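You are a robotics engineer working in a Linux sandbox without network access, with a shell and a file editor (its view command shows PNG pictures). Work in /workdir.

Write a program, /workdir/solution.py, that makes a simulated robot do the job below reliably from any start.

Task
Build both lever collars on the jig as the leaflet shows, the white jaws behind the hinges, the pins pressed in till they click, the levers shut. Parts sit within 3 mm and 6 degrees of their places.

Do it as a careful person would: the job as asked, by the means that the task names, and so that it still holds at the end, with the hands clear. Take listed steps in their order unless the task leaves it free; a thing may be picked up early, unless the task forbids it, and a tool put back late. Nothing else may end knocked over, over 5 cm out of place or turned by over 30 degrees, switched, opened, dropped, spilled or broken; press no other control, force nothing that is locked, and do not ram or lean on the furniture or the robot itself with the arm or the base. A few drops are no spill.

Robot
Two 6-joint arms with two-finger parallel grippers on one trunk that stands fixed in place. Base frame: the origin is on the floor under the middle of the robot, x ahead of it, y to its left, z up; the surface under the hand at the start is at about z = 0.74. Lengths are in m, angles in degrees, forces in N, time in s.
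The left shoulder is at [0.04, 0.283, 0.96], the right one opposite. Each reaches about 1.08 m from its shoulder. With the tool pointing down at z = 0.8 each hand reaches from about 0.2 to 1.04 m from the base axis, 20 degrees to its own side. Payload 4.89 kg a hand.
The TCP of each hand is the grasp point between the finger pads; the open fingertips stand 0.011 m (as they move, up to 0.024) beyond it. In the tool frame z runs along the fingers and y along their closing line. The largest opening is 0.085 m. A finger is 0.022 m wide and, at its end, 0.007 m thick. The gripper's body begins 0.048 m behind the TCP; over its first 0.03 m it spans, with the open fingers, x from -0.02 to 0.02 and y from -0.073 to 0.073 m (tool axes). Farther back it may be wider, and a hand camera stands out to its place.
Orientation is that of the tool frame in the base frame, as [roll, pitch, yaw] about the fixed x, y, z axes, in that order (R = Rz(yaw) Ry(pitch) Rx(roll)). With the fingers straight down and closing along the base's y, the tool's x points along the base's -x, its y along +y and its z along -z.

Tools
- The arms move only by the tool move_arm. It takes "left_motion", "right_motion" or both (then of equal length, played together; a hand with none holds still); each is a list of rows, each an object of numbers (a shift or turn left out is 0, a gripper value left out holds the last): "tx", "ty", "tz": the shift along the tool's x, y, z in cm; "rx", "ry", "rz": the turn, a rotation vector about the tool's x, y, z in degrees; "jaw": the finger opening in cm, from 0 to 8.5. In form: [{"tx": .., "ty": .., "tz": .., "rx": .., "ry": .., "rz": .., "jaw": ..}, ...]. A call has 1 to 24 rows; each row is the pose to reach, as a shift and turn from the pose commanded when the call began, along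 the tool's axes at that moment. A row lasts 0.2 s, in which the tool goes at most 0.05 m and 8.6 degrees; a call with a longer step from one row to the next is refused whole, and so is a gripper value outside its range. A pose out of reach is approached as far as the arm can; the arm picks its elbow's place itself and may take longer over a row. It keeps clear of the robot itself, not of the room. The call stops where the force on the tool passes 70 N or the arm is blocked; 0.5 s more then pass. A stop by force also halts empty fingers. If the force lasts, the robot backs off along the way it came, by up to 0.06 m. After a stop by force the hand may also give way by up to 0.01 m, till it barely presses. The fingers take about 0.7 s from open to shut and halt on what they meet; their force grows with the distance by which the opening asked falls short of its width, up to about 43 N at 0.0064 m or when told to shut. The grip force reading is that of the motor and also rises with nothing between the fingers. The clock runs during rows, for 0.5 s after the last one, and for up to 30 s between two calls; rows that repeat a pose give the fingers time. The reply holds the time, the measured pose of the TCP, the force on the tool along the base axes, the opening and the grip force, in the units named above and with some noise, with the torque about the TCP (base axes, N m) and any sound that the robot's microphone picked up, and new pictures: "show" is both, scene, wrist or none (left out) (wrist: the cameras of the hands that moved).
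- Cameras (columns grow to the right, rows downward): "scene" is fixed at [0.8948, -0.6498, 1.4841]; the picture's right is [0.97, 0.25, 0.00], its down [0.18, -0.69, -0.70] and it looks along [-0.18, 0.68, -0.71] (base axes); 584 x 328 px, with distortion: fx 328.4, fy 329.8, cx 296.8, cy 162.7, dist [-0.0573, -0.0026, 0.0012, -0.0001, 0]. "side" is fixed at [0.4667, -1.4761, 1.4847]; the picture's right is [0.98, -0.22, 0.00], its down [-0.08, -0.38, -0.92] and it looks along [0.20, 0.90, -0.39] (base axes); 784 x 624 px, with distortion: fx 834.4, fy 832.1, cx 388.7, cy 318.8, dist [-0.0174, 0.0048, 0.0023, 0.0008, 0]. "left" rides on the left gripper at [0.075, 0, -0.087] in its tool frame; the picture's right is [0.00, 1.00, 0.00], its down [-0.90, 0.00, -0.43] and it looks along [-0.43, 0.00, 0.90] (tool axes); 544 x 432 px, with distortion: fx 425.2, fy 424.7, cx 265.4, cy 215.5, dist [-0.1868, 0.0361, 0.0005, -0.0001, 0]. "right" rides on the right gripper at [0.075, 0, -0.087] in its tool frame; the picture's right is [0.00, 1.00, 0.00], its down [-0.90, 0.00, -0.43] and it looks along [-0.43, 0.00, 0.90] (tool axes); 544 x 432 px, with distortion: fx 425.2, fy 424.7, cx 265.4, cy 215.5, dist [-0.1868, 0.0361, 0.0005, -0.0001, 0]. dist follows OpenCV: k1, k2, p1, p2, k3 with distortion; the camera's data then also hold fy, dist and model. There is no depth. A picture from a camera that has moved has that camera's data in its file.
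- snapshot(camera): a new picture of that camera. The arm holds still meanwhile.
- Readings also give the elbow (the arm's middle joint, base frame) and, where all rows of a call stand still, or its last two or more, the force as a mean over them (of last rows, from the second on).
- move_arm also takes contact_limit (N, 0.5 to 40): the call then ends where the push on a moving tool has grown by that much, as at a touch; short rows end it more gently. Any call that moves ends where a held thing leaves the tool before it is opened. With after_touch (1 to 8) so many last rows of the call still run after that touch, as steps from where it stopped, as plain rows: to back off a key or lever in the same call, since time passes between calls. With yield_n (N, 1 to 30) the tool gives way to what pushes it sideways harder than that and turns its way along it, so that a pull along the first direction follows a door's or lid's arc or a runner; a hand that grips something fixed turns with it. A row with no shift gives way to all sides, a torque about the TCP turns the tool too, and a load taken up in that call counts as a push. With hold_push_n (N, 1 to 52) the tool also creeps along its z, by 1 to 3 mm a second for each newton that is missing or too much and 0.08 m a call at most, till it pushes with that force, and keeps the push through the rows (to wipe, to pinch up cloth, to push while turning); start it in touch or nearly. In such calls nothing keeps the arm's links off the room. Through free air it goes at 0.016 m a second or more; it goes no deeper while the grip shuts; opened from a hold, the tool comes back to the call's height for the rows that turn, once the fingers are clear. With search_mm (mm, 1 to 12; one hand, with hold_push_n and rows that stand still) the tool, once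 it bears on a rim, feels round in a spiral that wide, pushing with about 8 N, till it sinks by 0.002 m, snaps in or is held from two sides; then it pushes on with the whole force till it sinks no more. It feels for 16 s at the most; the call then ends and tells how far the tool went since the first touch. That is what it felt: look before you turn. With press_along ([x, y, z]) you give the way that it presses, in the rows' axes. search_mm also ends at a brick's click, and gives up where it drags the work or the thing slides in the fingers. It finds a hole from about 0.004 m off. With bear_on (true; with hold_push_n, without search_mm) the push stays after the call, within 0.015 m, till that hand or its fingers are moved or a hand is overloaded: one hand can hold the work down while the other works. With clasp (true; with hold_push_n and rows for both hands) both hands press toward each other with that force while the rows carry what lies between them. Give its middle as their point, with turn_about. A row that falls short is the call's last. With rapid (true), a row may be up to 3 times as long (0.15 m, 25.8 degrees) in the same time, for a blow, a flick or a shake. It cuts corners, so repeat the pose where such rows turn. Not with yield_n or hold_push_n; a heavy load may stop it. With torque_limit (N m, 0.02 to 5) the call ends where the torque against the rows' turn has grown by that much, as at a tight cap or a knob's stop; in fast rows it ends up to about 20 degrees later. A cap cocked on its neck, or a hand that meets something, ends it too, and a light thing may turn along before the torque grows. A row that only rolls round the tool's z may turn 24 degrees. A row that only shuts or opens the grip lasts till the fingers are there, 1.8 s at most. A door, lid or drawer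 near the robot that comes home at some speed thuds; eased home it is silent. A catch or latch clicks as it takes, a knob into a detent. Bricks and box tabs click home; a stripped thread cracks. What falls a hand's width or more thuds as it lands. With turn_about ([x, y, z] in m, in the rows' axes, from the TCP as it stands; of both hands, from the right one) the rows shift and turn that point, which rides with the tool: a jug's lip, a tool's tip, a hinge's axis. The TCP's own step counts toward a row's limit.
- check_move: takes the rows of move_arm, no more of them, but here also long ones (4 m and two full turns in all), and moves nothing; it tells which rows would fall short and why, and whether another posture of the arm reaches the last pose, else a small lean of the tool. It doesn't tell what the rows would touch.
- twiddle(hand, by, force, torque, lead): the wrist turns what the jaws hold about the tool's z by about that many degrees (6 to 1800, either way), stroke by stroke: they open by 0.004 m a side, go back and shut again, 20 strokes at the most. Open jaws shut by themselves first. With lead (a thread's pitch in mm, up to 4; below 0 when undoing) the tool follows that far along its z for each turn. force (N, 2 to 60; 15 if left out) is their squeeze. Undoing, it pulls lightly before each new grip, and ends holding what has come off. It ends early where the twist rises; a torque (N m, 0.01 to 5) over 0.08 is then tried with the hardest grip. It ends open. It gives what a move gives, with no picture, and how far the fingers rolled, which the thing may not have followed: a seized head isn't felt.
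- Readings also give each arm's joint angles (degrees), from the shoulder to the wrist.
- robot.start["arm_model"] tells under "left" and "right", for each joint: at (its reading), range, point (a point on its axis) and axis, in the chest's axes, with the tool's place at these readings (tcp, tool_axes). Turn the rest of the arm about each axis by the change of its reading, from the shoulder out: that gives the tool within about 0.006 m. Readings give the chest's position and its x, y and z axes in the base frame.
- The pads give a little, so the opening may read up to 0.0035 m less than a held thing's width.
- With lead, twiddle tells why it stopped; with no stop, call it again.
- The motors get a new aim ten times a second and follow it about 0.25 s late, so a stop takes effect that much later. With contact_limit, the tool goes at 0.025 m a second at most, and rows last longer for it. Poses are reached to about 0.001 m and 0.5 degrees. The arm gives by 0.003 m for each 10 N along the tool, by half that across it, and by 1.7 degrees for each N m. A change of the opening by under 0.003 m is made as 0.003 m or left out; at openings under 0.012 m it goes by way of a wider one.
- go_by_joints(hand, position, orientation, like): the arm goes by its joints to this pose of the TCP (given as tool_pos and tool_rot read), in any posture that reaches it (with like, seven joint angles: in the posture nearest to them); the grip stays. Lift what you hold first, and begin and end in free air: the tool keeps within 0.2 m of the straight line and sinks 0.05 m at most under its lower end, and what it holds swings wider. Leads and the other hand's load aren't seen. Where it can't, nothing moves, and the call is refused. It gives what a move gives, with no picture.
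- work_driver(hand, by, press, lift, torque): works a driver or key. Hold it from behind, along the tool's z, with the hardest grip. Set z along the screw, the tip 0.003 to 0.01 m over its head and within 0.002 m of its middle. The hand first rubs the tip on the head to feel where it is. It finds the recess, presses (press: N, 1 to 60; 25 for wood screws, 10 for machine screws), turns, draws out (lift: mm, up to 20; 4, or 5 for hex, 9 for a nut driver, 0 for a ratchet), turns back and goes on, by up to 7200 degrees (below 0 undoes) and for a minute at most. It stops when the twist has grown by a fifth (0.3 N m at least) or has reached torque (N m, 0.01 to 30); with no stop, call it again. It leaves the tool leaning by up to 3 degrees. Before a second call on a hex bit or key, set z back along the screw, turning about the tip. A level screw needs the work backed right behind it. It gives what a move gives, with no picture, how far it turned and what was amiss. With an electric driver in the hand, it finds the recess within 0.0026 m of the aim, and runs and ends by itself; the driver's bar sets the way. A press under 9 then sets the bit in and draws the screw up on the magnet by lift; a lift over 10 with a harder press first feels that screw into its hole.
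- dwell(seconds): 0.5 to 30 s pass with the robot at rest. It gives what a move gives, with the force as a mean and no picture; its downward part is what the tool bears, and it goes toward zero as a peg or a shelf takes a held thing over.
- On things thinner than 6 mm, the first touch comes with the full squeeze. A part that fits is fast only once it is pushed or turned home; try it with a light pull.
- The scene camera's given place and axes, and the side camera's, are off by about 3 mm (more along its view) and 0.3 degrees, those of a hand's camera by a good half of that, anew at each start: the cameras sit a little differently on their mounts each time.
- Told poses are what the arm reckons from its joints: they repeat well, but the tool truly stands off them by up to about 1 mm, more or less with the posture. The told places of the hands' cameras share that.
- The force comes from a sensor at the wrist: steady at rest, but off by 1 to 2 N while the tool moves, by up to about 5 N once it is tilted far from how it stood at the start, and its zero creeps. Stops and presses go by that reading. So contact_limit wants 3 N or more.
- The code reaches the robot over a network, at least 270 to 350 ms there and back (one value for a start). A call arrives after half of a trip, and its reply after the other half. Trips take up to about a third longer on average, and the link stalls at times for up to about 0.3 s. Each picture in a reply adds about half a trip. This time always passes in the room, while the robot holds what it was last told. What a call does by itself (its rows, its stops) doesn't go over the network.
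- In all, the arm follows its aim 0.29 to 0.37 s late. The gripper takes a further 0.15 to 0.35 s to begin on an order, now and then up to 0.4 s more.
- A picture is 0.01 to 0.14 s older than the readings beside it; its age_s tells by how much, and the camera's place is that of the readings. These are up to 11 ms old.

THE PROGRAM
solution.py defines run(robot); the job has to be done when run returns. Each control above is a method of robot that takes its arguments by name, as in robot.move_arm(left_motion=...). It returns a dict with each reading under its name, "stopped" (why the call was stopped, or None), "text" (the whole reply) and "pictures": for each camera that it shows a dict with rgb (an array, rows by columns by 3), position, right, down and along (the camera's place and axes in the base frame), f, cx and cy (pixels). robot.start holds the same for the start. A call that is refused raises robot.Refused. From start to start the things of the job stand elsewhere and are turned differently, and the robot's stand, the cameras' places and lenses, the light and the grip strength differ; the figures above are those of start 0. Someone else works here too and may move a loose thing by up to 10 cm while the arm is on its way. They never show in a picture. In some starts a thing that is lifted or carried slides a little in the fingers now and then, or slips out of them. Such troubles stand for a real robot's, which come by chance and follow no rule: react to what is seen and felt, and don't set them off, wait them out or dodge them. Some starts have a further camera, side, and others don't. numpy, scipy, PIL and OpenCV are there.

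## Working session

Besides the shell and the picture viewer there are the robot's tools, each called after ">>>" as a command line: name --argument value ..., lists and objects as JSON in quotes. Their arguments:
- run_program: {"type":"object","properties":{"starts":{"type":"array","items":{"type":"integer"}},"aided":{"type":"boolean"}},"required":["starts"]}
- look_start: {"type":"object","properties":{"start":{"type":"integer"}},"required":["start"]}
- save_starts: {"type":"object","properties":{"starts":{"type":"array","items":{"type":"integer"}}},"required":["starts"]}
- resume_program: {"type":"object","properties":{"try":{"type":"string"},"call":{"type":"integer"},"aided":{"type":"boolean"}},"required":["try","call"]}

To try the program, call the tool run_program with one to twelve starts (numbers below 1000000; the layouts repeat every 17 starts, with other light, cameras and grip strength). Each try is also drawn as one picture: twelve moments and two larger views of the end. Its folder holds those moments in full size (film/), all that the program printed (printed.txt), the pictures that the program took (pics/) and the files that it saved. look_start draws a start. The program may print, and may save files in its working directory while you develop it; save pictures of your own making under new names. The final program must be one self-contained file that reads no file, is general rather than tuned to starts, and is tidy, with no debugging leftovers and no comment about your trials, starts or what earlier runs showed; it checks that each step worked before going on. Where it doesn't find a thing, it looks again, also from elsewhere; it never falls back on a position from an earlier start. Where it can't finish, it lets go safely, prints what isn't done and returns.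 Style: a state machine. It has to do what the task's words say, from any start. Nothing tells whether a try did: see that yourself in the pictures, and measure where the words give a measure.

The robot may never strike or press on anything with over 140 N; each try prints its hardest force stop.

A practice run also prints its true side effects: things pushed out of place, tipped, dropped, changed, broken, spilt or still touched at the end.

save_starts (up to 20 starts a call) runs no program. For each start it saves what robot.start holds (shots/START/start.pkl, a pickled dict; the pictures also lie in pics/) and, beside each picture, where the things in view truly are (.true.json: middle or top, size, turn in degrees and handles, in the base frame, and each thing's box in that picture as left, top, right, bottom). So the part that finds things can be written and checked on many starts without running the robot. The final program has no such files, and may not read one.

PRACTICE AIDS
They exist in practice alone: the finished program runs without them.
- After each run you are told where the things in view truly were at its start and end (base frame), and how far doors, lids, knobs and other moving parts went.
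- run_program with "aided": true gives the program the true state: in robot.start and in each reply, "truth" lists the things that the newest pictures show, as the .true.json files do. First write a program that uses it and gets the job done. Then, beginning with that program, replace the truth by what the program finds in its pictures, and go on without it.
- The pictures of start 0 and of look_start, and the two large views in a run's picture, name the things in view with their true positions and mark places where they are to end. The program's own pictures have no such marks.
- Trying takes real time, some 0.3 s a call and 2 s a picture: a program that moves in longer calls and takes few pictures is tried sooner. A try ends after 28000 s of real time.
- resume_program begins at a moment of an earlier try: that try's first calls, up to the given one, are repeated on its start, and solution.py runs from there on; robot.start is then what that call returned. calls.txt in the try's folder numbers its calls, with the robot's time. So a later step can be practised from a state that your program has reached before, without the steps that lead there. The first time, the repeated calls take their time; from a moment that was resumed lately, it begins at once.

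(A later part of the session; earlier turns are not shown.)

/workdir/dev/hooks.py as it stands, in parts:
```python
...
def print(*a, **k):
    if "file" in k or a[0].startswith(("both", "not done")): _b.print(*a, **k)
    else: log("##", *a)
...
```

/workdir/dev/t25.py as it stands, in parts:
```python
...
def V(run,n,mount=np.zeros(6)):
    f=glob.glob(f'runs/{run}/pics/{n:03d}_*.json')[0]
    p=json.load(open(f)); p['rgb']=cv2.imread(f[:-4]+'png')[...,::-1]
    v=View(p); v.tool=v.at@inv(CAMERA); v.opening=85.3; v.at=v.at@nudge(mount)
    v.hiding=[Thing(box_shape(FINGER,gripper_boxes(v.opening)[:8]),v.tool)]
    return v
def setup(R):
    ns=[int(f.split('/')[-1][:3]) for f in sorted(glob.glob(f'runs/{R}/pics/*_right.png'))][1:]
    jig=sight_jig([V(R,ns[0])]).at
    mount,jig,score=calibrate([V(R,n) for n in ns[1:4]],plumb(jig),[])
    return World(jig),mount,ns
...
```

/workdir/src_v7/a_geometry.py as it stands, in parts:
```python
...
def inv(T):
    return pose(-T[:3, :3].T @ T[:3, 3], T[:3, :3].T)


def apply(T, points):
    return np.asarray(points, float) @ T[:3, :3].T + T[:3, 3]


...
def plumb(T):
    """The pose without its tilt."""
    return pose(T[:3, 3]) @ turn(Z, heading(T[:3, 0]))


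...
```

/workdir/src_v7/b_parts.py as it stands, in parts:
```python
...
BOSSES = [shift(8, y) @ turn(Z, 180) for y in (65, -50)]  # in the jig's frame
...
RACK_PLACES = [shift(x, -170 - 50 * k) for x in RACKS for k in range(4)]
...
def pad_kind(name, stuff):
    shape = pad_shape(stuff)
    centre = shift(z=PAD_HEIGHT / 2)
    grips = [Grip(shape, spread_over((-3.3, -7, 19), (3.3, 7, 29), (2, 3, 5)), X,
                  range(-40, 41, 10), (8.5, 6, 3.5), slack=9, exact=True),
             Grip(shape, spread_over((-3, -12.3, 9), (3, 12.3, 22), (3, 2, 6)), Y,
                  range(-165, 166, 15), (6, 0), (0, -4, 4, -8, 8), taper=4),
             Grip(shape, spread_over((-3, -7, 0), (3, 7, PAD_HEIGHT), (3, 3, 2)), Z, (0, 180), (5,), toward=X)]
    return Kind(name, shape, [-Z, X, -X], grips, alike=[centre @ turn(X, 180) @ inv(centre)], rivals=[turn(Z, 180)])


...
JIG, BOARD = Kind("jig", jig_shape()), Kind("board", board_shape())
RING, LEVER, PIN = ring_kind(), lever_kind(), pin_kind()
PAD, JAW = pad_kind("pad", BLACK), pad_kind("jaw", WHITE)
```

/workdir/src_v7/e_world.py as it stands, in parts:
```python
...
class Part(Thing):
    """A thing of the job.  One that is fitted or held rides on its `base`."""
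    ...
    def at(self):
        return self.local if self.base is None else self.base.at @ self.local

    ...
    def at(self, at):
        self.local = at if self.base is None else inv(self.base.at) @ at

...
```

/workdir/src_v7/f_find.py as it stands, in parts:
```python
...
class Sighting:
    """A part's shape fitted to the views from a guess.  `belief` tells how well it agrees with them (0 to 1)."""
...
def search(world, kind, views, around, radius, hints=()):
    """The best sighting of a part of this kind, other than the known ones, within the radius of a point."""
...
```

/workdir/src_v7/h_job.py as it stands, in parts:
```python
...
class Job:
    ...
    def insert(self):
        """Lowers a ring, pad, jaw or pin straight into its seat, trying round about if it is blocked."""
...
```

View /workdir/v/a.png

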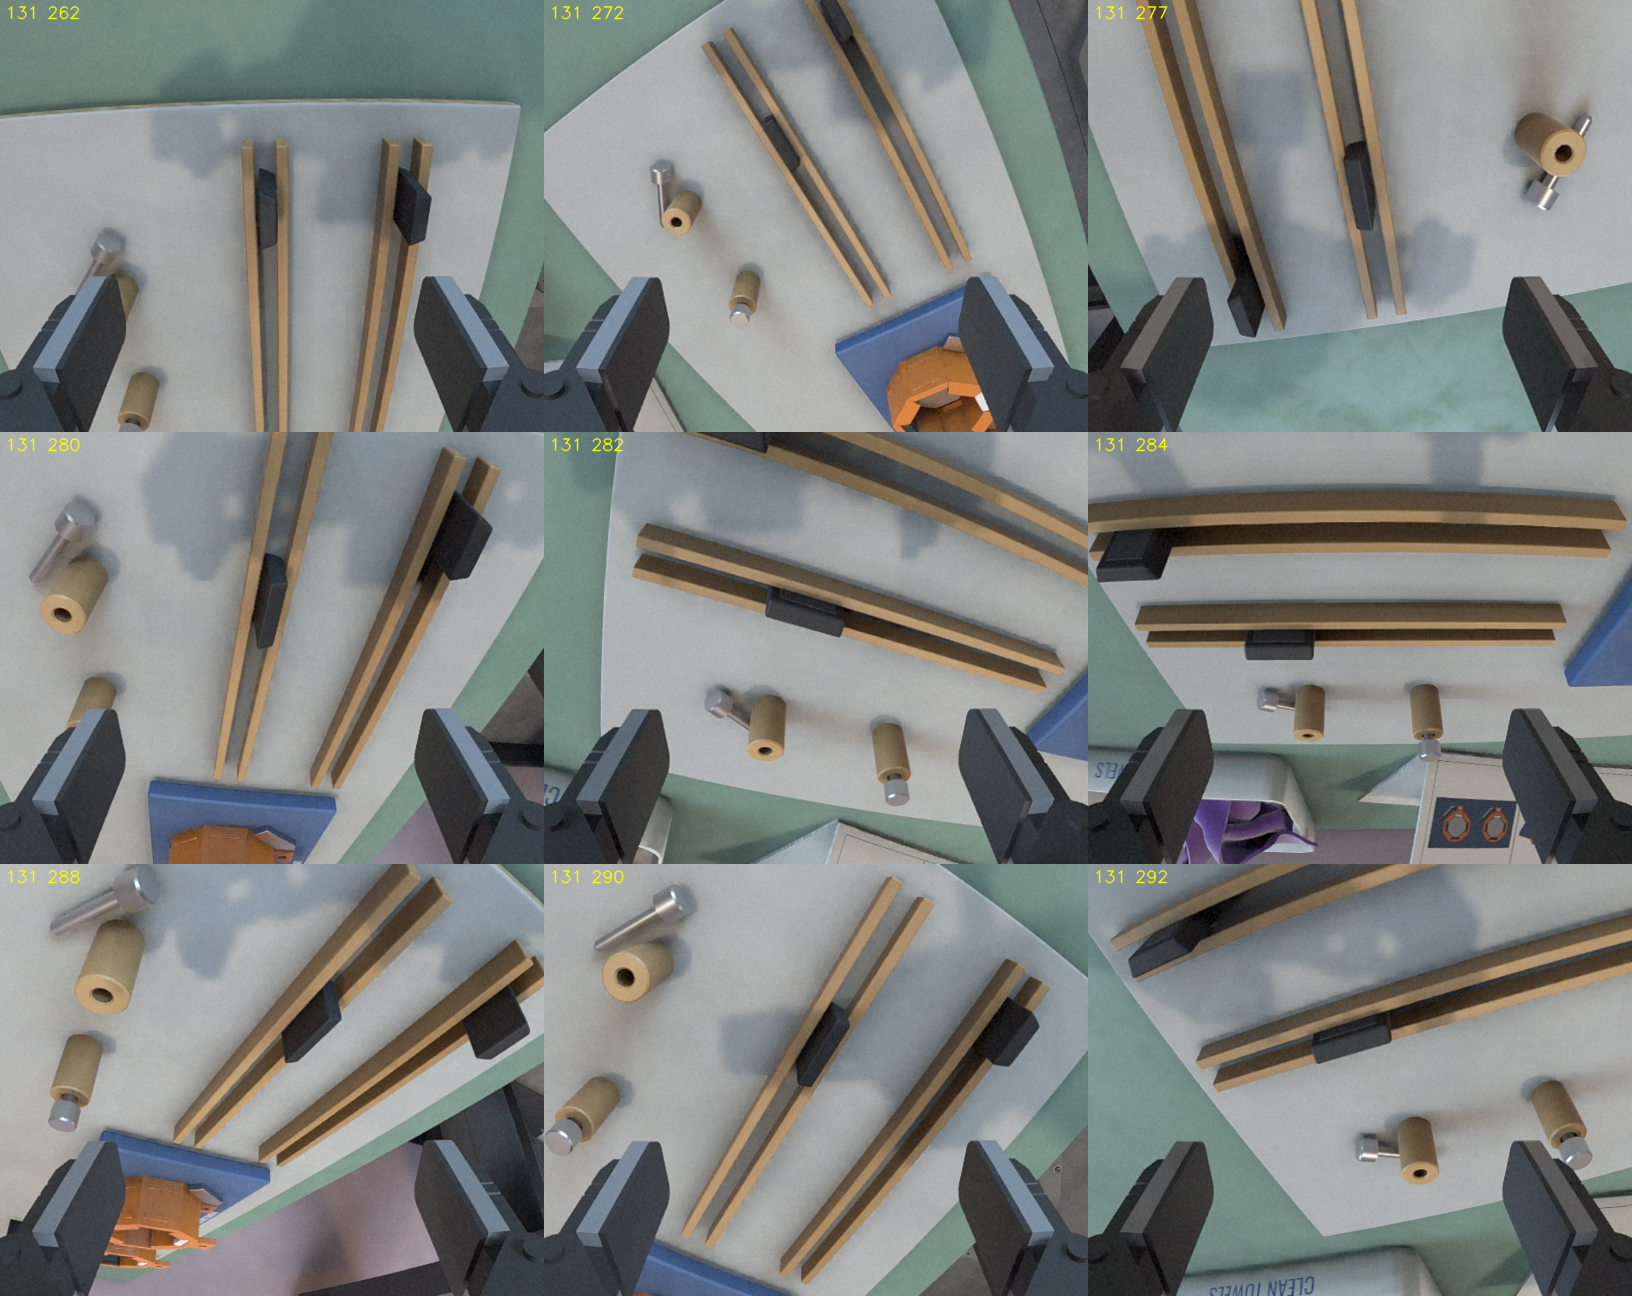

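```bash
cd /workdir && sed -n 420,760p src/h_job.py; cat src/g_plan.py
```

```text
            raise Trouble(f"no way to take the {step.kind.name}")
        return self.approach

    def approach(self):
        """Hovers over the part and measures its place once more."""
        leg, part = self.leg, self.leg.part
        self.use(leg.hand)
        tool = part.at @ leg.spin @ leg.tool
        self.travel(raised(tool, max(tool[2, 3] + 50, self.clear_level([tool], 85))), 85)
        round_from_above = part.kind is PIN and part.at[2, 2] > 0.99
        views, spread = [self.hand.look()], (2, 2, 0.3, 0.2, 0.2, 0.05 if round_from_above else 4)
        sighting = self.sight(part, views, spread, reaches=(10, 6, 3, 2))
        if part.kind in (PAD, JAW):
            turned = self.sight(part, views, spread, sighting.at @ part.kind.rivals[0], reaches=(4, 2))
            sighting = turned if turned.belief > sighting.belief + 0.15 and abs(part.at[2, 2]) > 0.9 else sighting
        if not sighting.confirms(0.22):
            part.lose(glimpsed=False)
            raise Trouble(f"the {part.kind.name} is not where it was")
        change, part.at = apart(part.at, sighting.at), sighting.at
        return self.pick if change[0] < 4 and change[1] < 10 else self.plan

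    def pick(self):
        """Comes down round the part and grips it.  For a low grip the fingers first feel for the ground."""
        leg, part, hand = self.leg, self.leg.part, self.hand
        tool = part.at @ leg.spin @ leg.tool
        closing = tool[:3, 1]
        up = unit(Z - closing * closing[2])
        top = np.max(apply(part.at, part.shape.corners) @ up)
        fingers = apply(tool, leg.grip.gripper.fingers)
        over = max(top - fingers.dot(up).min() + 4, 8)
        low = leg.grip.opening < 25 and np.min(fingers[:, 2] - self.world.level(fingers)) < 1.5
        self.go(pose(up * max(hand.aim[2, 3] - tool[2, 3], over)) @ tool, jaw=leg.grip.opening)
        touched = (self.feel(pose(up * over) @ tool, limit=5, step=5)
                   or self.feel(pose(up * -3.5 * low) @ tool, step=1.5 if low else 3))
        if touched and apart(hand.tool, tool)[0] < 2.5 + low:
            self.go(shift(z=0.4 if low else 0.7) @ hand.tool)
        elif touched:
            part.lose()
            raise Trouble(f"the fingers met something on the way to the {part.kind.name}")
        if not leg.grip.narrowest < hand.grip(0) < leg.grip.width + 3:
            if hand.opening < 1.5:
                self.world.empty_grips.append(part.middle)
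            hand.grip(leg.grip.opening)
            part.lose()
            raise Trouble(f"the fingers missed the {part.kind.name}")
        part.at = shift(z=(hand.tool[2, 3] - tool[2, 3]) * (low and touched)) @ part.at @ leg.spin
        self.held, self.picked_at, self.origin = part, hand.tool, part.at
        part.ride(hand)
        part.local[1, 3] = inv(leg.tool)[1, 3]
        if part is self.step.part:
            return self.align
        if part.kind is PIN and part.at[2, 2] > 0.8:
            self.go(pose(15 * part.at[:3, 2]) @ hand.aim, step=8)
        return self.set_down if leg.via is not None else self.slide_in if part.kind is LEVER else self.insert

    def set_down(self):
        """Stands the part where it can be taken in a better way."""
        part, via = self.held, self.leg.via
        self.travel(self.tool_for(shift(z=14) @ via))
        self.refresh_held(self.hand.look())
        self.go(self.tool_for(shift(z=8) @ via))
        if self.feel(self.tool_for(shift(z=-6) @ via), limit=3.5, step=1.5):
            self.go(shift(z=0.3) @ self.hand.tool)
        self.let_go()
        self.step.failures += 0.5
        sighting = self.sight(part, [self.look_from_above()], UPRIGHT, via, reaches=(12, 7, 4, 2))
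        part.at = sighting.at
        if sighting.belief < 0.45:
            part.lose()
        return self.locate

    def insert(self):
        """Lowers a ring, pad, jaw or pin straight into its seat, trying round about if it is blocked."""
        step, part = self.step, self.held
        mouth, inside, release, pitch = ENTRIES[part.kind]

        def tool_at(height, offset=(0, 0)):
            return self.tool_for(step.seat @ shift(*offset, height) @ self.leg.goal_spin)

        self.travel(tool_at(mouth + 12))
        if part.kind is PIN:    # a touch on the ring's top tells how far the point reaches
            self.go(tool_at(mouth + 7, BESIDE_HOLE), step=8)
            if self.feel(tool_at(mouth - 7, BESIDE_HOLE), limit=3.5, step=1.2):
                self.stand_on(mouth)
            self.go(tool_at(mouth + 4, BESIDE_HOLE), tool_at(mouth + 12), step=8)
        for attempt, offset in enumerate(pitch * SEARCH_PATTERN):
            if attempt in (0, 1, 6):
                view = self.hand.look()
                self.refresh_base([view])
                self.refresh_held(view)
            self.go(tool_at(mouth + 4, offset), step=8)
            touched = self.feel(tool_at(release, offset), limit=5)
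            if touched and part.kind is PIN and inside < step.error(part.at)[2] < mouth - 3:
                self.feel(tool_at(release, offset), limit=9)
            height = step.error(part.at)[2]
            if height < inside:
                break
            if touched and (0 if part.kind is PIN else -3) < height - mouth < 6:
                self.stand_on(mouth)
            self.go(tool_at(mouth + 4, offset), step=8)
        else:
            step.doubt()
            raise Trouble(f"the {part.kind.name} doesn't go in")
        if touched and part.kind is RING:
            self.go(shift(z=0.3) @ self.hand.tool)
        self.let_go()
        step.part = part
        return self.check

    def slide_in(self):
        """Stands a lever's barrel on the rib, which is as high as the lower lug, and slides it between the lugs."""
        step, part = self.step, self.held

        def tool_at(place, height):
            return self.tool_for(step.seat @ shift(z=height) @ place)

        outside = shift(8, 6) @ LEVER_BESIDE
        way = [LEVER_BESIDE @ nudge(t * difference(LEVER_BESIDE, LEVER_OPEN)) for t in np.linspace(0, 1, 4)]
        self.travel(tool_at(outside, 6))
        for gap in SLIDE_GAPS:
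            view = self.hand.look()
            self.refresh_base([view])
            self.refresh_held(view)
            self.go(tool_at(outside, 4.5), tool_at(LEVER_BESIDE, 4.5), step=5)
            if self.feel(tool_at(LEVER_BESIDE, -8), limit=3.5, step=0.8):
                self.stand_on(0)
                self.go(tool_at(LEVER_BESIDE, gap))
                path = [tool_at(place, gap) for place in way]
                self.feel(*path[1:], limit=3.5)
                self.refresh_base([self.hand.look()])
                if np.hypot(*step.error(part.at)[:2]) < 4:
                    return self.align
                self.feel(path[0], limit=6)
            self.go(tool_at(outside, 6), step=5)
        raise Trouble("the lever doesn't go between the lugs")

    def align(self):
        """Sets a held ring right on its boss, or a held lever under the pin's hole, and lets it go."""
        step, part = self.step, self.held
        goal = LEVER_OPEN if part.kind is LEVER else np.eye(4)
        if part is step.part:
            view = self.hand.look()
            self.refresh_base([view])
            self.refresh_held(view)
        for _ in range(3):
            now = levelled(part.at, step.seat)
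            if np.all(np.array(apart(now, step.seat @ goal)) < (0.6, 1.5)):
                break
            self.feel(step.seat @ goal @ inv(now) @ self.hand.tool, limit=3.5, step=1)
            self.refresh_base([self.hand.look()])
        self.let_go()
        step.part = part
        return self.check

    # -- states: checking, pressing, shutting ---------------------------------

    def measure(self, step, views):
        """Tells whether a step's part is seen in its seat, and takes note of how it lies there."""
        part, at = step.part, step.seat
        if part.kind in (PAD, JAW):
            others = self.world.things(part)
            seen = any(slot_filled(Thing(part.shape, at @ shift(-play)), views, others) for play in (0, 1.5))
        elif part.kind is PIN:
            best = max((self.sight(part, views, (0.5, 0.5, 2, 1, 1, 0.05), at @ shift(z=height), reaches=(5, 3, 2))
                        for height in range(0, 31, 6)), key=lambda s: s.belief)
            seen, at = best.belief > 0.17, best.at
        else:
            guesses = [at @ turn(Z, -angle) for angle in (0, 12, 24, 36)] if step.shuts else [levelled(part.at, at)]
            play = 0.5 if step.shuts else 2
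            best = max((self.sight(part, views, (play, play, 0.3, 0.3, 0.3, 5), guess, reaches=(10, 6, 3, 2))
                        for guess in guesses), key=lambda s: s.belief)
            seen, at = best.confirms(0.25), levelled(best.at, at)
        if seen:
            part.at = at
            part.ride(step.base)
        return seen

    def check(self):
        """Looks at the part that has just been let go."""
        views = [self.look_from_above()]
        self.refresh_base(views)
        return self.verdict if self.measure(self.step, views) else self.check_again

    def check_again(self):
        """Looks at the step's seat from two sides."""
        step, part = self.step, self.step.part
        skin = part.kind.skin[part.kind.skin[:, 2] > part.kind.skin[:, 2].max() - 1]
        views = self.views_of(apply(step.seat, skin[::len(skin) // 12]), 190, 2)
        self.refresh_base(views)
        if self.measure(step, views) and step.engaged(part):
            return self.verdict
        if step.shuts:
            raise Trouble("the pinned lever can't be seen")
        self.give_up_on(part)

    def give_up_on(self, part):
        """A part is not in its seat after all, and has to be found and fitted anew."""
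        for step in self.steps:
            if step.part is part:
                step.part, step.done, step.clicked = None, False, False
                step.doubt()
        part.ride(None)
        part.lose(glimpsed=False)
        raise Trouble(f"the {part.kind.name} is not in its seat")

    def verdict(self):
        """Decides what a part that has been seen in its seat still needs."""
        step = self.step
        if step.kind in PRESS_FORCES:
            return self.press
        step.done = step.sits()
        step.failures += not step.done
        if step.done or step.failures >= TRIES_PER_STEP:
            return self.choose
        return self.shut if step.shuts else self.plan

    def press(self):
        """Feels with the closed fingertips how far a pin, pad or jaw is in, and presses it home."""
        step, part, is_pin = self.step, self.step.part, self.step.kind is PIN
        top = step.seat @ shift(z=part.shape.corners[:, 2].max() + fingertip(0))
        tools = np.array([top @ turn(Z, yaw) @ DOWN for yaw in range(0, 360, 30 if is_pin else 180)])
        hand, k = easiest(self.hands, shift(z=3) @ tools, SHUT_GRIPPER, Relief(self.world, part))
        self.use(hand)
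        home = tools[k]
        self.travel(shift(z=36 if is_pin else 24) @ home, 0)
        hand.grip(0)
        touched = self.feel(shift(z=-4 if is_pin else 1.2) @ home, step=3)
        for force in PRESS_FORCES[part.kind]:
            if not touched or (hand.tool[2, 3] < home[2, 3] + 1.8 and (step.clicked or not is_pin)):
                break
            step.clicked |= "heard" in hand.play([hand.aim] * 8, hold_push_n=force)["text"]
        proud = hand.tool[2, 3] - home[2, 3]
        self.go(shift(z=25 if touched else 5) @ hand.aim, step=12)
        if is_pin and not touched:
            self.give_up_on(part)
        if touched and proud > 2:
            raise Trouble(f"the {part.kind.name} doesn't go home")
        part.at, step.done = step.seat, is_pin
        return self.choose if is_pin else self.square

    def square(self):
        """Pushes a pad or jaw flat against the back of its slot with the side of the closed fingers."""
        step = self.step
        turned = pose(axes=(inv(step.seat) @ self.hand.aim)[:3, :3])
        against = step.seat @ shift(-3.2 - 11, 0, 8 + fingertip(0)) @ turned
        before = pose(-7 * step.seat[:3, 0]) @ against
        self.go(raised(before, self.hand.aim[2, 3]), step=10)
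        if not self.feel(before, step=4):
            self.feel(against, limit=3, step=1.5)
        self.go(raised(before, self.hand.aim[2, 3]), shift(z=35) @ before, step=10)
        step.done = True
        return self.choose

    def shut(self):
        """Swings a pinned lever home with the side of the closed fingers."""
        step, part = self.step, self.step.part

        def sweep(side, margin=7):
            """The tool's poses on the way, with its x along or against the lever's outward normal."""
            finger = shift(-28.5, 50.6, 12) @ turn(Z, 37) @ shift(11, 0, fingertip(0)) @ turn(Z, 90 + 90 * side) @ DOWN
            angles = np.linspace(min(step.error(part.at)[5], 0) - margin, min(step.failures - 0.7, 3), 5)
            return [step.seat @ turn(Z, angle) @ finger for angle in angles]

        hand, k = easiest(self.hands, [sweep(side) for side in (1, -1)], SHUT_GRIPPER, Relief(self.world, part))
        self.use(hand)
        self.travel(shift(z=50) @ sweep((1, -1)[k])[0], 85)
        views = [hand.look()]
        self.refresh_base(views)
        if not self.measure(step, views):
            return self.check_again
        path = sweep((1, -1)[k])
        self.go(shift(z=50) @ path[0], jaw=0)
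        hand.grip(0)
        if self.feel(path[0], step=4):
            raise Trouble("the fingers met something beside the lever")
        self.feel(*path[1:], limit=3.5)
        self.go(path[1], step=5)
        return self.check

    def inspect(self):
        """Looks both collars over, and takes up again what is amiss."""
        self.inspections += 1
        if self.inspections > 3:
            return self.finish
        amiss = []
        for ring in (step for step in self.steps if step.kind is RING and step.done):
            self.step = ring
            views = self.views_of(apply(ring.seat, (15, 10, 25)), 220, 3)
            self.refresh_base(views)
            amiss += [step for step in self.steps if ring in (step, step.on) and step.done
                      and (step.kind is not LEVER or step.shuts)
                      and not (self.measure(step, views) and (step.kind in PRESS_FORCES or step.sits()))]
        for step in amiss:
            print("amiss:", step.name)
            step.done = False
        return self.choose if amiss else self.finish

    # -- states: getting out of trouble, and ending ---------------------------

    def recover(self):
        """Frees the hand: a held part is left in its seat, or put back, or lowered where it is."""
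        part, hand = self.held, self.hand
        hand.aim = hand.tool
        if part and not self.step.engaged(part):
            if self.leg.via is not self.origin:
                self.leg.via = self.origin
                return self.set_down
            self.feel(shift(z=self.world.table - apply(part.at, part.shape.corners)[:, 2].min()) @ hand.aim, step=4)
        if part:
            self.let_go()
            part.lose()
        if self.world:
            self.go(raised(hand.aim, self.clear_level([hand.aim], 85)), step=12)
        if self.troubles >= MOST_TROUBLES:
            return self.finish
        return self.find_jig if not self.world else self.locate if self.world.parts else self.survey

    def finish(self):
        """Takes both hands clear of the work."""
        self.step = None
        for hand in (self.hand, *self.hands):
            self.hand = hand
            self.park()


def run(robot):
    Job(robot).run()


# ----------------------------------------------------------------------------
# Planning: which hand takes a part how, and from where to look.
# ----------------------------------------------------------------------------

OPEN_GRIPPER, SHUT_GRIPPER = Gripper(85, 85), Gripper(0, 0)
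REGRASP = 7.0    # the cost of setting a part down and taking it anew


def effort(hand, tools, gripper, relief):
    """A cost for each of these tool poses: low if easy and clear, infinite if out of reach or in collision."""
    lean = np.degrees(np.arccos(np.clip(-tools[:, 2, 2], -1, 1)))
    cost = np.where((lean < 76) & (np.abs(tools[:, 2, 1]) < 0.42), (lean / 28) ** 2, np.inf)
    rows = np.flatnonzero(np.isfinite(cost))
    posture = Posture(hand, tools[rows])
    cost[rows] += np.maximum(posture.strain, Posture(hand, shift(z=55) @ tools[rows]).strain)
    cost[rows[relief.rise(posture.joints, 60) > -62]] = np.inf
    cost[rows[np.maximum(posture.joints[..., 1].max(-1) + 65, tools[rows, 1, 3] + 115) > relief.wall]] = np.inf
    for points, margins in ((gripper.fingers, ((0, 0.4, np.inf), (2, 0.4, 2.0), (5, 2.0, 0.7))),
                            (gripper.body, ((7, 3.0, np.inf), (7, 12.0, 1.0)))):
        rows = np.flatnonzero(np.isfinite(cost))
        for chunk in np.array_split(rows, len(rows) // 1500 + 1):
            placed = carried(tools[chunk], points)
            for sideways, above, penalty in margins:
                cost[chunk[relief.rise(placed, sideways) > -above]] += penalty
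    return cost


def easiest(hands, tools, gripper, relief, extra=0.0):
    """The hand that takes one of these poses most easily, and which one.  `tools` may be paths of poses."""
    tools = np.asarray(tools).reshape(len(tools), -1, 4, 4)
    costs = np.array([np.max([effort(hand, T, gripper, relief) for T in tools.swapaxes(0, 1)], 0) + extra + hand.parked
                      + np.abs(Posture(hand, tools[:, 0]).roll - Posture(hand, hand.aim).roll) / 200 for hand in hands])
    h, k = np.unravel_index(costs.argmin(), costs.shape)
    if not np.isfinite(costs[h, k]):
        raise Trouble("no hand can get there")
    return hands[h], k


def vantage(hands, world, points, distance, earlier=()):
    """A hand and its pose for a clear look at these points, from another side than the earlier views."""
    target, tools, extra = points.mean(0), [], []
    for yaw, tilt in itertools.product(range(-180, 180, 20), (0, -15, 15, 30)):
        tool = turn(Z, yaw) @ turn(Y, -tilt) @ DOWN
        camera = tool @ CAMERA
        sight = camera[:3, :3] @ unit((0, -0.08, 1))
        eye = target - distance * sight
        others = [t for t in world.things() if t.gap(points).min() > -1] if len(points) > 1 else []
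        hidden = cast(others, eye, unit(points - eye))[0] < np.linalg.norm(points - eye, axis=1) - 3
        seen = sum(np.exp(-(angle_between(sight, target - view.at[:3, 3]) / 35) ** 2) for view in earlier)
        tools.append(pose(eye - camera[:3, 3]) @ tool)
        extra.append(6 * hidden.mean() + 4 * seen)
    hand, k = easiest(hands, tools, OPEN_GRIPPER, Relief(world), np.array(extra))
    return hand, tools[k]


def free_spots(world, relief, kind, near):
    """A few places on the board with room for a part, spread out and near these points."""
    x, y = 130 - 0.7 * kind.radius, 350 - kind.radius
    grid = apply(world.board.at, spread_over((-x, -y, 0), (x, y, 0), (13, 41, 1)))
    cramped = sum(relief.rise(grid[:, None], int(kind.radius) + room) > 1 for room in (4, 18, 32))
    costs = np.where(cramped == 3, np.inf, cramped) + sum(np.linalg.norm(grid - point, axis=1) for point in near) / 200
    spots = []
    for k in np.argsort(costs):
        if np.isfinite(costs[k]) and len(spots) < 5 and all(np.linalg.norm(grid[k] - s) > 70 for s, _ in spots):
            spots.append((grid[k], costs[k]))
    return spots


class Leg:
    """The cheapest next move of a part toward its seat: there, or to a place where it is taken anew.

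    `stations` are the poses of the part, near its seat, at which the gripper must be clear.  `spin` turns
    the part onto itself at the start, `goal_spin` at the goal; `via` is None if the move ends at the seat.
    """

    def __init__(self, world, hands, part, stations, relay=False, whim=0.0):
        self.part, self.kind, self.relief = part, part.kind, Relief(world, part)
        self.ways = [(hand, grip, *grasps) for grip in part.kind.grips if relay or grip.exact
                     for grasps in [self.grasps(grip, relay)] for hand in hands]
        columns = [(hand, grip, tool) for hand, grip, tools, _ in self.ways for tool in tools]
        grasp = np.concatenate([costs + 0.5 * hand.parked for hand, _, _, costs in self.ways])
        grasp += whim * np.random.default_rng().random(len(grasp))
        exact = np.array([grip.exact for _, grip, _ in columns])
        start, spins = self.efforts([part.at], np.isfinite(grasp))
        goal, goal_spins = self.efforts(stations, exact & (np.isfinite(start) | relay))
        onward, vias = goal, [None] * len(goal)
        if relay:
            onward, vias = self.relays(world, grasp, goal, stations[0])
        k = np.argmin(start + grasp + onward)
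        self.cost, self.via = (start + grasp + onward)[k], vias[k]
        self.hand, self.grip, self.tool = columns[k]
        self.spin, self.goal_spin = part.kind.alike[spins[k]], part.kind.alike[goal_spins[k]]

    def grasps(self, grip, relay):
        """The grip's grasps, with those that suit the part as it lies now or at a stop, and their costs."""
        lowest = max(self.kind.alike, key=lambda spin: -(self.part.at @ spin)[2, 0])
        tools = [grip.nominal, grip.lifted(self.part.at @ lowest, self.relief.rise)]
        if relay:
            tools += [grip.lifted(rest, lambda points: -points[..., 2].min(-1))
                      for rest in self.kind.rests[:self.kind.likely]]
        return grip.rated(np.concatenate(tools))

    def efforts(self, poses, wanted):
        """For each wanted grasp: the effort to hold the part at all these poses, and the best turn onto itself."""
        alike = np.array(self.kind.alike)
        costs, first = np.full((len(alike), len(wanted)), np.inf), 0
        for hand, grip, tools, _ in self.ways:
            rows = np.flatnonzero(wanted[first:first + len(tools)])
            spun = (alike[:, None] @ tools[rows]).reshape(-1, 4, 4)
            worst = np.max([effort(hand, at @ spun, grip.gripper, self.relief) for at in poses], 0)
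            costs[:, first + rows] = worst.reshape(len(alike), -1)
            first += len(tools)
        return costs.min(0), costs.argmin(0)

    def relays(self, world, grasp, goal, seat):
        """For each grasp: the least cost of the way to the seat with up to two stops, and the first stop."""
        stops, fares = [], []
        for spot, cost in free_spots(world, self.relief, self.kind, (self.part.middle, seat[:3, 3])):
            for rest, yaw in itertools.product(self.kind.rests[:self.kind.likely], range(0, 360, 30)):
                stops.append(pose(spot) @ turn(Z, yaw) @ rest)
                fares.append(REGRASP + cost)
        if not stops:
            return goal, [None] * len(goal)
        there, spins = map(np.array, zip(*[self.efforts([at], np.isfinite(grasp)) for at in stops]))
        onward = goal
        for _ in range(2):
            through = there + (np.array(fares) + (there + grasp + onward).min(1))[:, None]
            onward = np.minimum(goal, through.min(0))
        return onward, [None if goal[k] <= through[m, k] else stops[m] @ self.kind.alike[spins[m, k]]
                        for k, m in enumerate(through.argmin(0))]
```

```bash
cd /workdir
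cat dev/t25.py; cat dev/build.sh; cat dev/ed.py; cat dev/hooks.py; cat src/d_arm.py
```

```text
import sys,json,glob; sys.path.insert(0,'dev')
import numpy as np, cv2
np.set_printoptions(precision=2,suppress=True)
g={}
for m in sorted(glob.glob('src/[a-z]_*.py')): exec(compile(open(m).read(),m,'exec'),g)
globals().update({k:v for k,v in g.items() if k!='__builtins__'})
def V(run,n,mount=np.zeros(6)):
    f=glob.glob(f'runs/{run}/pics/{n:03d}_*.json')[0]
    p=json.load(open(f)); p['rgb']=cv2.imread(f[:-4]+'png')[...,::-1]
    v=View(p); v.tool=v.at@inv(CAMERA); v.opening=85.3; v.at=v.at@nudge(mount)
    v.hiding=[Thing(box_shape(FINGER,gripper_boxes(v.opening)[:8]),v.tool)]
    return v
def setup(R):
    ns=[int(f.split('/')[-1][:3]) for f in sorted(glob.glob(f'runs/{R}/pics/*_right.png'))][1:]
    jig=sight_jig([V(R,ns[0])]).at
    mount,jig,score=calibrate([V(R,n) for n in ns[1:4]],plumb(jig),[])
    return World(jig),mount,ns
if __name__=='__main__':
    R='024_start119'; w,mount,ns=setup(R)
    rings=[Part(RING,w.jig.at@b) for b in BOSSES]
    pads=[Part(PAD if k else JAW,r.at@SLOTS[k]) for r in rings for k in range(4)]
    for n in ns:
        if n<280: continue
        v=V(R,n,mount)
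        for r in rings:
            s=Sighting(RING,r.at,[v],w.things()+pads+[x for x in rings if x is not r],(2,2,.4,.05,.05,4),(12,7,4,2.5,2))
            if s.views and s.shown>.5 and s.belief<.62: print(n,rings.index(r),np.array([s.belief,s.edges,s.colour]))
    v=V(R,360,mount); print(v.rgb[118,330],v.balanced[118,330],v.rgb[250,300],v.balanced[250,300])
#!/bin/sh
# dev/build.sh        -> solution.py with dev logging;  dev/build.sh final -> clean solution.py
cd /workdir
if [ "$1" = final ]; then cat src/[a-z]_*.py > solution.py; else cat src/[a-z]_*.py dev/hooks.py "$@" dev/tail.py > solution.py; fi
python -m py_compile solution.py && wc -l solution.py
class Ed:
    def __init__(s,p): s.p='/workdir/'+(p if '/' in p else __import__('glob').glob(f'/workdir/src/{p}_*.py')[0][9:]); s.s=open(s.p).read()
    def rep(s,a,b):
        assert s.s.count(a)==1,(s.s.count(a),a); s.s=s.s.replace(a,b); return s
    def between(s,a,b,new):
        assert s.s.count(a)==1,(s.s.count(a),a); i=s.s.index(a); j=s.s.index(b,i); s.s=s.s[:i]+new+s.s[j:]; return s
    def __enter__(s): return s
    def __exit__(s,t,*a):
        if t is None: open(s.p,'w').write(s.s)

# ---- development hooks (not part of the final program) ----
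import pickle as _pickle, time as _time, os as _os
np.set_printoptions(precision=1, suppress=True, linewidth=220)
_OUT = globals().get("_OUT", ".")
_LOG = open(_OUT + "/log.txt", "w"); _TR = open(_OUT + "/trace.txt", "w"); _REC = open(_OUT + "/replies.pk", "wb")
_N = [0]; _JOB = []; _CAP = [2200, 7]
def log(*a):
    print(f"[{_N[0]}]", *a, file=_LOG, flush=True)
import builtins as _b
def print(*a, **k):
    if "file" in k or a[0].startswith(("both", "not done")): _b.print(*a, **k)
    else: log("##", *a)
def _record(reply, control, arguments):
    r = dict(reply)
    r["pictures"] = {k: {a: b for a, b in p.items() if a != "rgb"} for k, p in (reply.get("pictures") or {}).items()}
    _pickle.dump((control, arguments, r), _REC); _REC.flush()
_call0, _init0 = Link.call, Link.__init__
def _init(self, robot):
    _init0(self, robot); _record(robot.start, "start", {})
Link.__init__ = _init
def _call(self, control, **arguments):
    reply = _call0(self, control, **arguments)
    _N[0] += 1
    _record(reply, control, arguments)
    R = self.readings
    extra = [l for l in reply["text"].split("\n") if not l.startswith(("left", "right", "chest", "time", "stopped in"))]
    s = ""
    for h in ("left", "right"):
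        if h + "_motion" in arguments or (control == "dwell"):
            s += f" {h[0]}{len(arguments.get(h + '_motion', ()))} p{np.array(R[h + '_tool_pos']) * 1000} r{R[h + '_tool_rot']} F{R[h + '_ft_force']} w{R[h + '_grip_width'] * 1000:.1f}"
    print(f"[{_N[0]}] t{R['time']}{s}", {k: v for k, v in arguments.items() if not k.endswith("_motion") and k != "press_along"} or "", "STOP " + reply["stopped"][:80] if reply["stopped"] else "", extra or "", file=_TR, flush=True)
    return reply
Link.call = _call
_NAMES = dict(ring="collar ring", lever="cam lever", pad="rubber pad", jaw="clamp jaw", pin="hinge pin", jig="collar jig", board="collar board")
def _truth(kind, at):
    T = [t for t in _JOB[0].link.readings.get("truth", []) if t["name"] == _NAMES[kind.name] and "size" in t]
    if not T: return ""
    m = apply(at, kind.middle)
    t = min(T, key=lambda t: np.linalg.norm(np.array(t["centre"]) * 1000 - m))
    return f"T:{m - np.array(t['centre']) * 1000} yaw {wrap(heading(at[:3, 0]) - t['yaw']):.1f} tilt {angle_between(at[:3, 2], Z):.0f}/{t['tilt']}"
def _pose(at):
    return f"{at[:3, 3]} y{heading(at[:3, 0]):.1f} t{angle_between(at[:3, 2], Z):.1f}"
_jobinit = Job.__init__
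def _ji(self, robot):
    _JOB[:] = [self]; _jobinit(self, robot)
Job.__init__ = _ji
def _wrap_state(name):
    f = getattr(Job, name)
    def g(self):
        t0 = _time.process_time()
        log(f"> {name} t{self.link.readings['time']:.0f}")
        if self.link.readings['time'] > _CAP[0] or self.troubles > _CAP[1]: raise SystemError("dev cap")
        r = f(self)
        if name == "plan":
            L = self.leg
            T = L.part.at @ L.spin @ L.tool
            log(f"  leg {L.hand.name} cost {L.cost:.1f} grip {L.kind.grips.index(L.grip)} part {_pose(L.part.at)} lean {angle_between(T[:3, 2], -Z):.0f} roll {float(Posture(L.hand, T).roll):.0f} via {None if L.via is None else _pose(L.via)} cpu {_time.process_time() - t0:.1f}")
        if name == "survey":
            log("  mounts", *(np.array2string(h.mount, precision=3) for h in self.hands))
            for p in [self.world.jig, self.world.board] + self.world.parts: log("  ", p.kind.name, p.known, _pose(p.at))
        return r
    g.__name__ = name
    setattr(Job, name, g)
for _n in "find_jig survey locate plan approach pick set_down insert slide_in align check check_again press square shut inspect recover finish".split():
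    _wrap_state(_n)
_SIGHTS = []
_sight0 = Job.sight
def _sight(self, part, views, spread, guess=None, **o):
    s = _sight0(self, part, views, spread, guess, **o)
    s.n, s.before = _N[0], part.at
    if _os.environ.get("KEEP"): _SIGHTS.append(s)
    if s.views:
        log(f"    sight {part.kind.name}{'*' if part is self.held else ''} b{s.belief:.2f} e{s.edges:.2f} c{s.colour:.2f} n{len(s.fit.agree)} d{np.r_[s.at[:3, 3] - part.at[:3, 3], wrap(heading(s.at[:3, 0]) - heading(part.at[:3, 0]))]} {_truth(part.kind, s.at)}")
    else: log("    sight", part.kind.name, "out of view")
    return s
Job.sight = _sight
_measure0 = Job.measure
def _measure(self, step, views):
    r = _measure0(self, step, views)
    log(f"  measure {step.name}: {r} err {step.error(step.part.at)}")
    return r
Job.measure = _measure
_search0 = search
def search(world, kind, views, around, radius, hints=()):
    t0 = _time.process_time(); s = _search0(world, kind, views, around, radius, hints)
    log(f"  search {kind.name} at {around} cpu {_time.process_time() - t0:.1f}", s and f"b{s.belief:.2f} {_pose(s.at)} {_truth(kind, s.at)}")
    if s and _os.environ.get("KEEP"): s.n = _N[0]; _SIGHTS.append(s)
    return s
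_feel0 = Job.feel
def _feel(self, *a, **k):
    r = _feel0(self, *a, **k)
    if self.held and self.step: log(f"    feel {r} err {self.step.error(self.held.at)} F{self.hand.force}")
    elif r: log(f"    feel touched, short by {self.hand.tool[:3, 3] - a[-1][:3, 3]} F{self.hand.force}")
    return r
Job.feel = _feel
_cal0 = calibrate
def calibrate(*a):
    r = _cal0(*a); log("  calibrate", r[0], _pose(r[1]), round(r[2], 2), _truth(JIG, r[1])); return r

# ----------------------------------------------------------------------------
# The arms.
# ----------------------------------------------------------------------------

DOWN = np.diag([-1.0, 1.0, -1.0, 1.0])
CAMERA = shift(75, 0, -87) @ turn(Y, -25.5) @ turn(Z, 90)    # a hand camera in its tool's frame


def upright(at, yaw=0.0):
    """The tool pose with the fingers straight down; at yaw 0 the camera is on the robot's side."""
    return pose(at) @ turn(Z, yaw) @ DOWN


def lean_and_yaw(T):
    """A tool's orientation as a lean (rotation vector) that follows a yaw of the upright tool."""
    lean = unit(np.cross(-Z, T[:3, 2])) * angle_between(-Z, T[:3, 2])
    return lean, heading((nudge(np.r_[0, 0, 0, -lean]) @ T @ DOWN)[:3, 0])


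class Trouble(Exception):
    """A step did not go as planned."""


class Link:
    """The line to the robot; keeps the latest readings."""

    def __init__(self, robot):
        self.robot, self.readings = robot, dict(robot.start)

    def call(self, control, **arguments):
        reply = getattr(self.robot, control)(**arguments)
        self.readings.update(reply)
        return reply


class Posture:
    """How an arm stands with its tool at a pose, or at each of many."""

    def __init__(self, hand, T):
        along = T[..., :3, 2]
        wrist = T[..., :3, 3] - 242 * along
        x, y, _ = np.moveaxis(wrist - hand.shoulder, -1, 0)
        azimuth = np.arctan2(y, x) - np.arcsin(hand.offset / np.maximum(np.hypot(x, y), 200))
        across = np.stack([-np.sin(azimuth), np.cos(azimuth), 0 * azimuth], -1)
        link = unit(np.cross(along, across))
        knuckle = wrist - 100 * link
        self.joints = np.stack([wrist, knuckle, knuckle - hand.offset * across], -2)
        self.roll = np.degrees(np.arctan2(-np.sum(T[..., :3, 1] * link, -1), -np.sum(T[..., :3, 0] * link, -1)))
        stretch = np.linalg.norm(self.joints[..., 2, :] - hand.shoulder, axis=-1)
        bend = np.degrees(np.arccos(np.minimum(np.abs(np.sum(along * across, -1)), 1)))
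        beyond = np.maximum(-hand.side * wrist[..., 1], -hand.side * T[..., 1, 3])
        possible = (330 < stretch) & (stretch < 809) & (np.abs(self.roll) < 168) & (bend > 14) & (beyond < 300)
        effort = (np.maximum(stretch - 775, 0) / 15 + np.maximum(np.abs(self.roll) - 140, 0) / 20
                  + np.maximum(35 - bend, 0) / 15 + np.maximum(beyond - 120, 0) / 50)
        self.strain = np.where(possible, effort, np.inf)    # 0 in an easy posture, infinite beyond the arm's limits


class Hand:
    """One arm with its gripper and camera."""

    def __init__(self, link, name):
        self.link, self.name, self.side = link, name, 1 if name == "left" else -1
        model = link.readings["arm_model"][name]
        points = 1000 * (np.array(model["point"]) + link.readings["chest position"])
        self.shoulder, self.offset = points[0], (points[-1] - points[0]) @ model["axis"][1]
        self.mount, self.parked = np.zeros(6), False
        self.aim, self.variance = self.tool, 1.0

    def _reading(self, key):
        return np.array(self.link.readings[f"{self.name}_{key}"], float)

    @property
    def tool(self):
        return pose(1000 * self._reading("tool_pos"),
                    Rotation.from_euler("xyz", self._reading("tool_rot"), degrees=True).as_matrix())

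    at = tool    # what a held part rides on

    @property
    def force(self):
        return self._reading("ft_force")

    @property
    def opening(self):
        return 1000 * float(self._reading("grip_width"))

    def between(self, A, B, step=40.0, swing=7.5):
        """The poses on the way from A to B; the wrist never passes the end of its range."""
        (lean_a, yaw_a), (lean_b, yaw_b) = lean_and_yaw(A), lean_and_yaw(B)
        spin = wrap(yaw_b - yaw_a)
        spin += 360 * np.round((Posture(self, B).roll - Posture(self, A).roll - spin) / 360)
        n = int(max(1, np.ceil(np.linalg.norm(B[:3, 3] - A[:3, 3]) / step),
                    np.ceil((abs(spin) + np.linalg.norm(lean_b - lean_a)) / swing)))
        return [nudge(np.r_[A[:3, 3] * (1 - t) + B[:3, 3] * t, lean_a * (1 - t) + lean_b * t])
                @ turn(Z, yaw_a + spin * t) @ DOWN for t in np.arange(1, n + 1) / n]

    def play(self, poses, jaw=None, **options):
        """One call through these poses.  Keeps track of the pose that the arm has been told to hold."""
        steps = [difference(self.aim, T) / (10, 10, 10, 1, 1, 1) for T in poses]
        rows = [dict(zip(("tx", "ty", "tz", "rx", "ry", "rz"), map(float, step))) for step in steps]
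        if jaw is not None:
            rows = [dict(row, jaw=float(np.clip(jaw, 0, 85)) / 10) for row in rows]
        reply = self.link.call("move_arm", **{self.name + "_motion": rows}, **options)
        way, off = max(apart(self.aim, T)[0] for T in poses), difference(poses[-1], self.tool)
        if reply["stopped"] or np.abs(off).max() > 1.5:
            self.aim, self.variance = self.tool, 0.3
        elif way > 2:
            self.variance += (0.002 * way) ** 2 + 0.003
            gain = self.variance / (self.variance + 0.07)
            self.aim, self.variance = poses[-1] @ nudge(off * np.repeat((gain, 0.4), 3)), self.variance * (1 - gain)
        else:
            self.aim = poses[-1]
        return reply

    def move(self, *goals, jaw=None, step=40.0, swing=7.5, **options):
        """Goes through the goals.  Tells why it was stopped, if it was."""
        path = []
        for start, goal in zip((self.aim,) + goals, goals):
            path += self.between(start, goal, step, swing)
        for leg in np.array_split(path, np.ceil(len(path) / 21)):
            stopped = self.play(self.between(self.aim, leg[0], 48, 8.3) + list(leg[1:]), jaw, **options)["stopped"]
            if stopped:
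                return stopped
        return None

    def grip(self, width):
        self.play([self.aim], width)
        return self.opening

    def view(self, picture):
        """A picture of this hand's camera, placed by the tool's reading."""
        view = View(picture)
        view.tool = pose(self.tool[:3, 3], (view.at @ inv(CAMERA))[:3, :3])
        view.opening, view.at = self.opening, view.tool @ CAMERA @ nudge(self.mount)
        view.hiding = [Thing(box_shape(FINGER, gripper_boxes(view.opening)[:8]), view.tool)]
        return view

    def look(self, jaw=None):
        return self.view(self.play([self.aim], jaw, show="wrist")["pictures"][self.name])
```

```bash
cd /workdir && cat > dev/t30.py <<'E'
import sys,time; sys.path.insert(0,'dev')
from t25 import *
import t25
R='027_start131'; w,mount,ns=setup(R)
print(ns[:8],mount,w.jig.at[:3,3])
bv=[V(R,n,mount) for n in (ns[4],ns[5])]
w.board.at=plumb(Sighting(BOARD,w.board.at,bv,[w.jig],(5,5,0.2,0.02,0.02,2)).at)
w.parts=[Part(RING,w.jig.at@b) for b in BOSSES]+[Part(PAD,w.board.at@RACK_PLACES[3])]
def P(at): return f"{apply(inv(w.board.at),apply(at,PAD.middle))} x{at[:3,0]} z{at[:3,2]}"
if __name__=='__main__':
  for group,rad in (((272,274),135),((277,280,282),25),((284,288),100),((290,292,294),25),((334,336),135),((338,341),25)):
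    views=[V(R,n,mount) for n in group]
    t=time.time(); s=search(w,PAD,views,np.array([789,-397,752.]) if rad==25 else np.array([789,-420,752.]),rad)
    print(group,round(time.time()-t,1),s and (round(s.belief,2),round(s.edges,2),P(s.at)))
E
python3 dev/t30.py; cp -r src src_tmp; sed -i 's/return Kind(name, shape, \[-Z, X, -X\], grips, alike=\[centre @ turn(X, 180) @ inv(centre)\], rivals=\[turn(Z, 180)\])/return Kind(name, shape, [-Z, X, -X, Y], grips, alike=[centre @ turn(X, 180) @ inv(centre)], rivals=[turn(Z, 180)], likely=3)/' src/b_parts.py; python3 dev/t30.py; rm -r src_tmp
```

```text
[5, 9, 12, 16, 19, 22, 49, 52] [-0.86  0.59  1.13 -0.19 -0.15  0.1 ] [ 776.55 -120.19  767.18]
(272, 274) 10.3 (np.float64(0.43), np.float64(0.61), '[ -26.84 -276.4    14.94] x[ 1.   -0.04  0.08] z[-0.06  0.35  0.94]')
(277, 280, 282) 5.4 None
(284, 288) 10.6 (np.float64(0.34), np.float64(0.67), '[ -22.69 -275.86   16.06] x[-0.24  0.   -0.97] z[0. 1. 0.]')
(290, 292, 294) 5.7 None
(334, 336) 7.9 None
(338, 341) 3.8 None
[5, 9, 12, 16, 19, 22, 49, 52] [-0.86  0.59  1.13 -0.19 -0.15  0.1 ] [ 776.55 -120.19  767.18]
(272, 274) 13.7 (np.float64(0.63), np.float64(0.79), '[ -26.61 -276.47   12.44] x[ 1.   -0.01  0.  ] z[0.01 1.   0.  ]')
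(277, 280, 282) 8.1 (np.float64(0.69), np.float64(0.82), '[ -26.75 -276.4    12.54] x[ 1.   -0.    0.09] z[-0.    1.    0.03]')
(284, 288) 14.2 (np.float64(0.76), np.float64(0.89), '[ -27.43 -276.04   12.09] x[1.   0.   0.03] z[-0.  1.  0.]')
(290, 292, 294) 7.7 (np.float64(0.74), np.float64(0.86), '[ -26.59 -276.37   11.82] x[ 1.   -0.    0.09] z[-0.   -1.   -0.01]')
(334, 336) 11.0 (np.float64(0.56), np.float64(0.64), '[ -26.62 -274.28   14.3 ] x[0.99 0.   0.13] z[ 0.02 -0.99 -0.11]')
(338, 341) 5.9 (np.float64(0.78), np.float64(0.9), '[ -26.85 -276.13   11.91] x[1.   0.   0.07] z[-0.01  1.    0.02]')
```

```bash
cd /workdir && ls dev; grep -ln "Leg(" dev/*.py; ls shots | head -30
```

```text
appr.py
base0.py
build.sh
cal1.py
cal2.py
cal3.py
cal4.py
col.py
col107.py
debug.py
drops.sh
e1.py
e2.py
e3.py
e4.py
e5.py
e6.py
e7.py
ed.py
grab.py
hooks.py
late.py
layouts.py
lib.py
light.py
lst.py
m2.py
meas.py
mont.py
pics.py
pk.py
rect.py
replay.py
rp.py
shapes0.py
slides.py
sum.sh
t1.py
t10.py
t11.py
t12.py
t13.py
t14.py
t15.py
t16.py
t17.py
t18.py
t19.py
t2.py
t20.py
t21.py
t22.py
t23.py
t23s.py
t24.py
t25.py
t3.py
t30.py
t4.py
t5.py
t6.py
t7.py
t8.py
t9.py
tail.py
x_paths.py
yaws.py
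0
1
10
11
12
13
14
15
16
2
3
4
5
6
7
8
9
```

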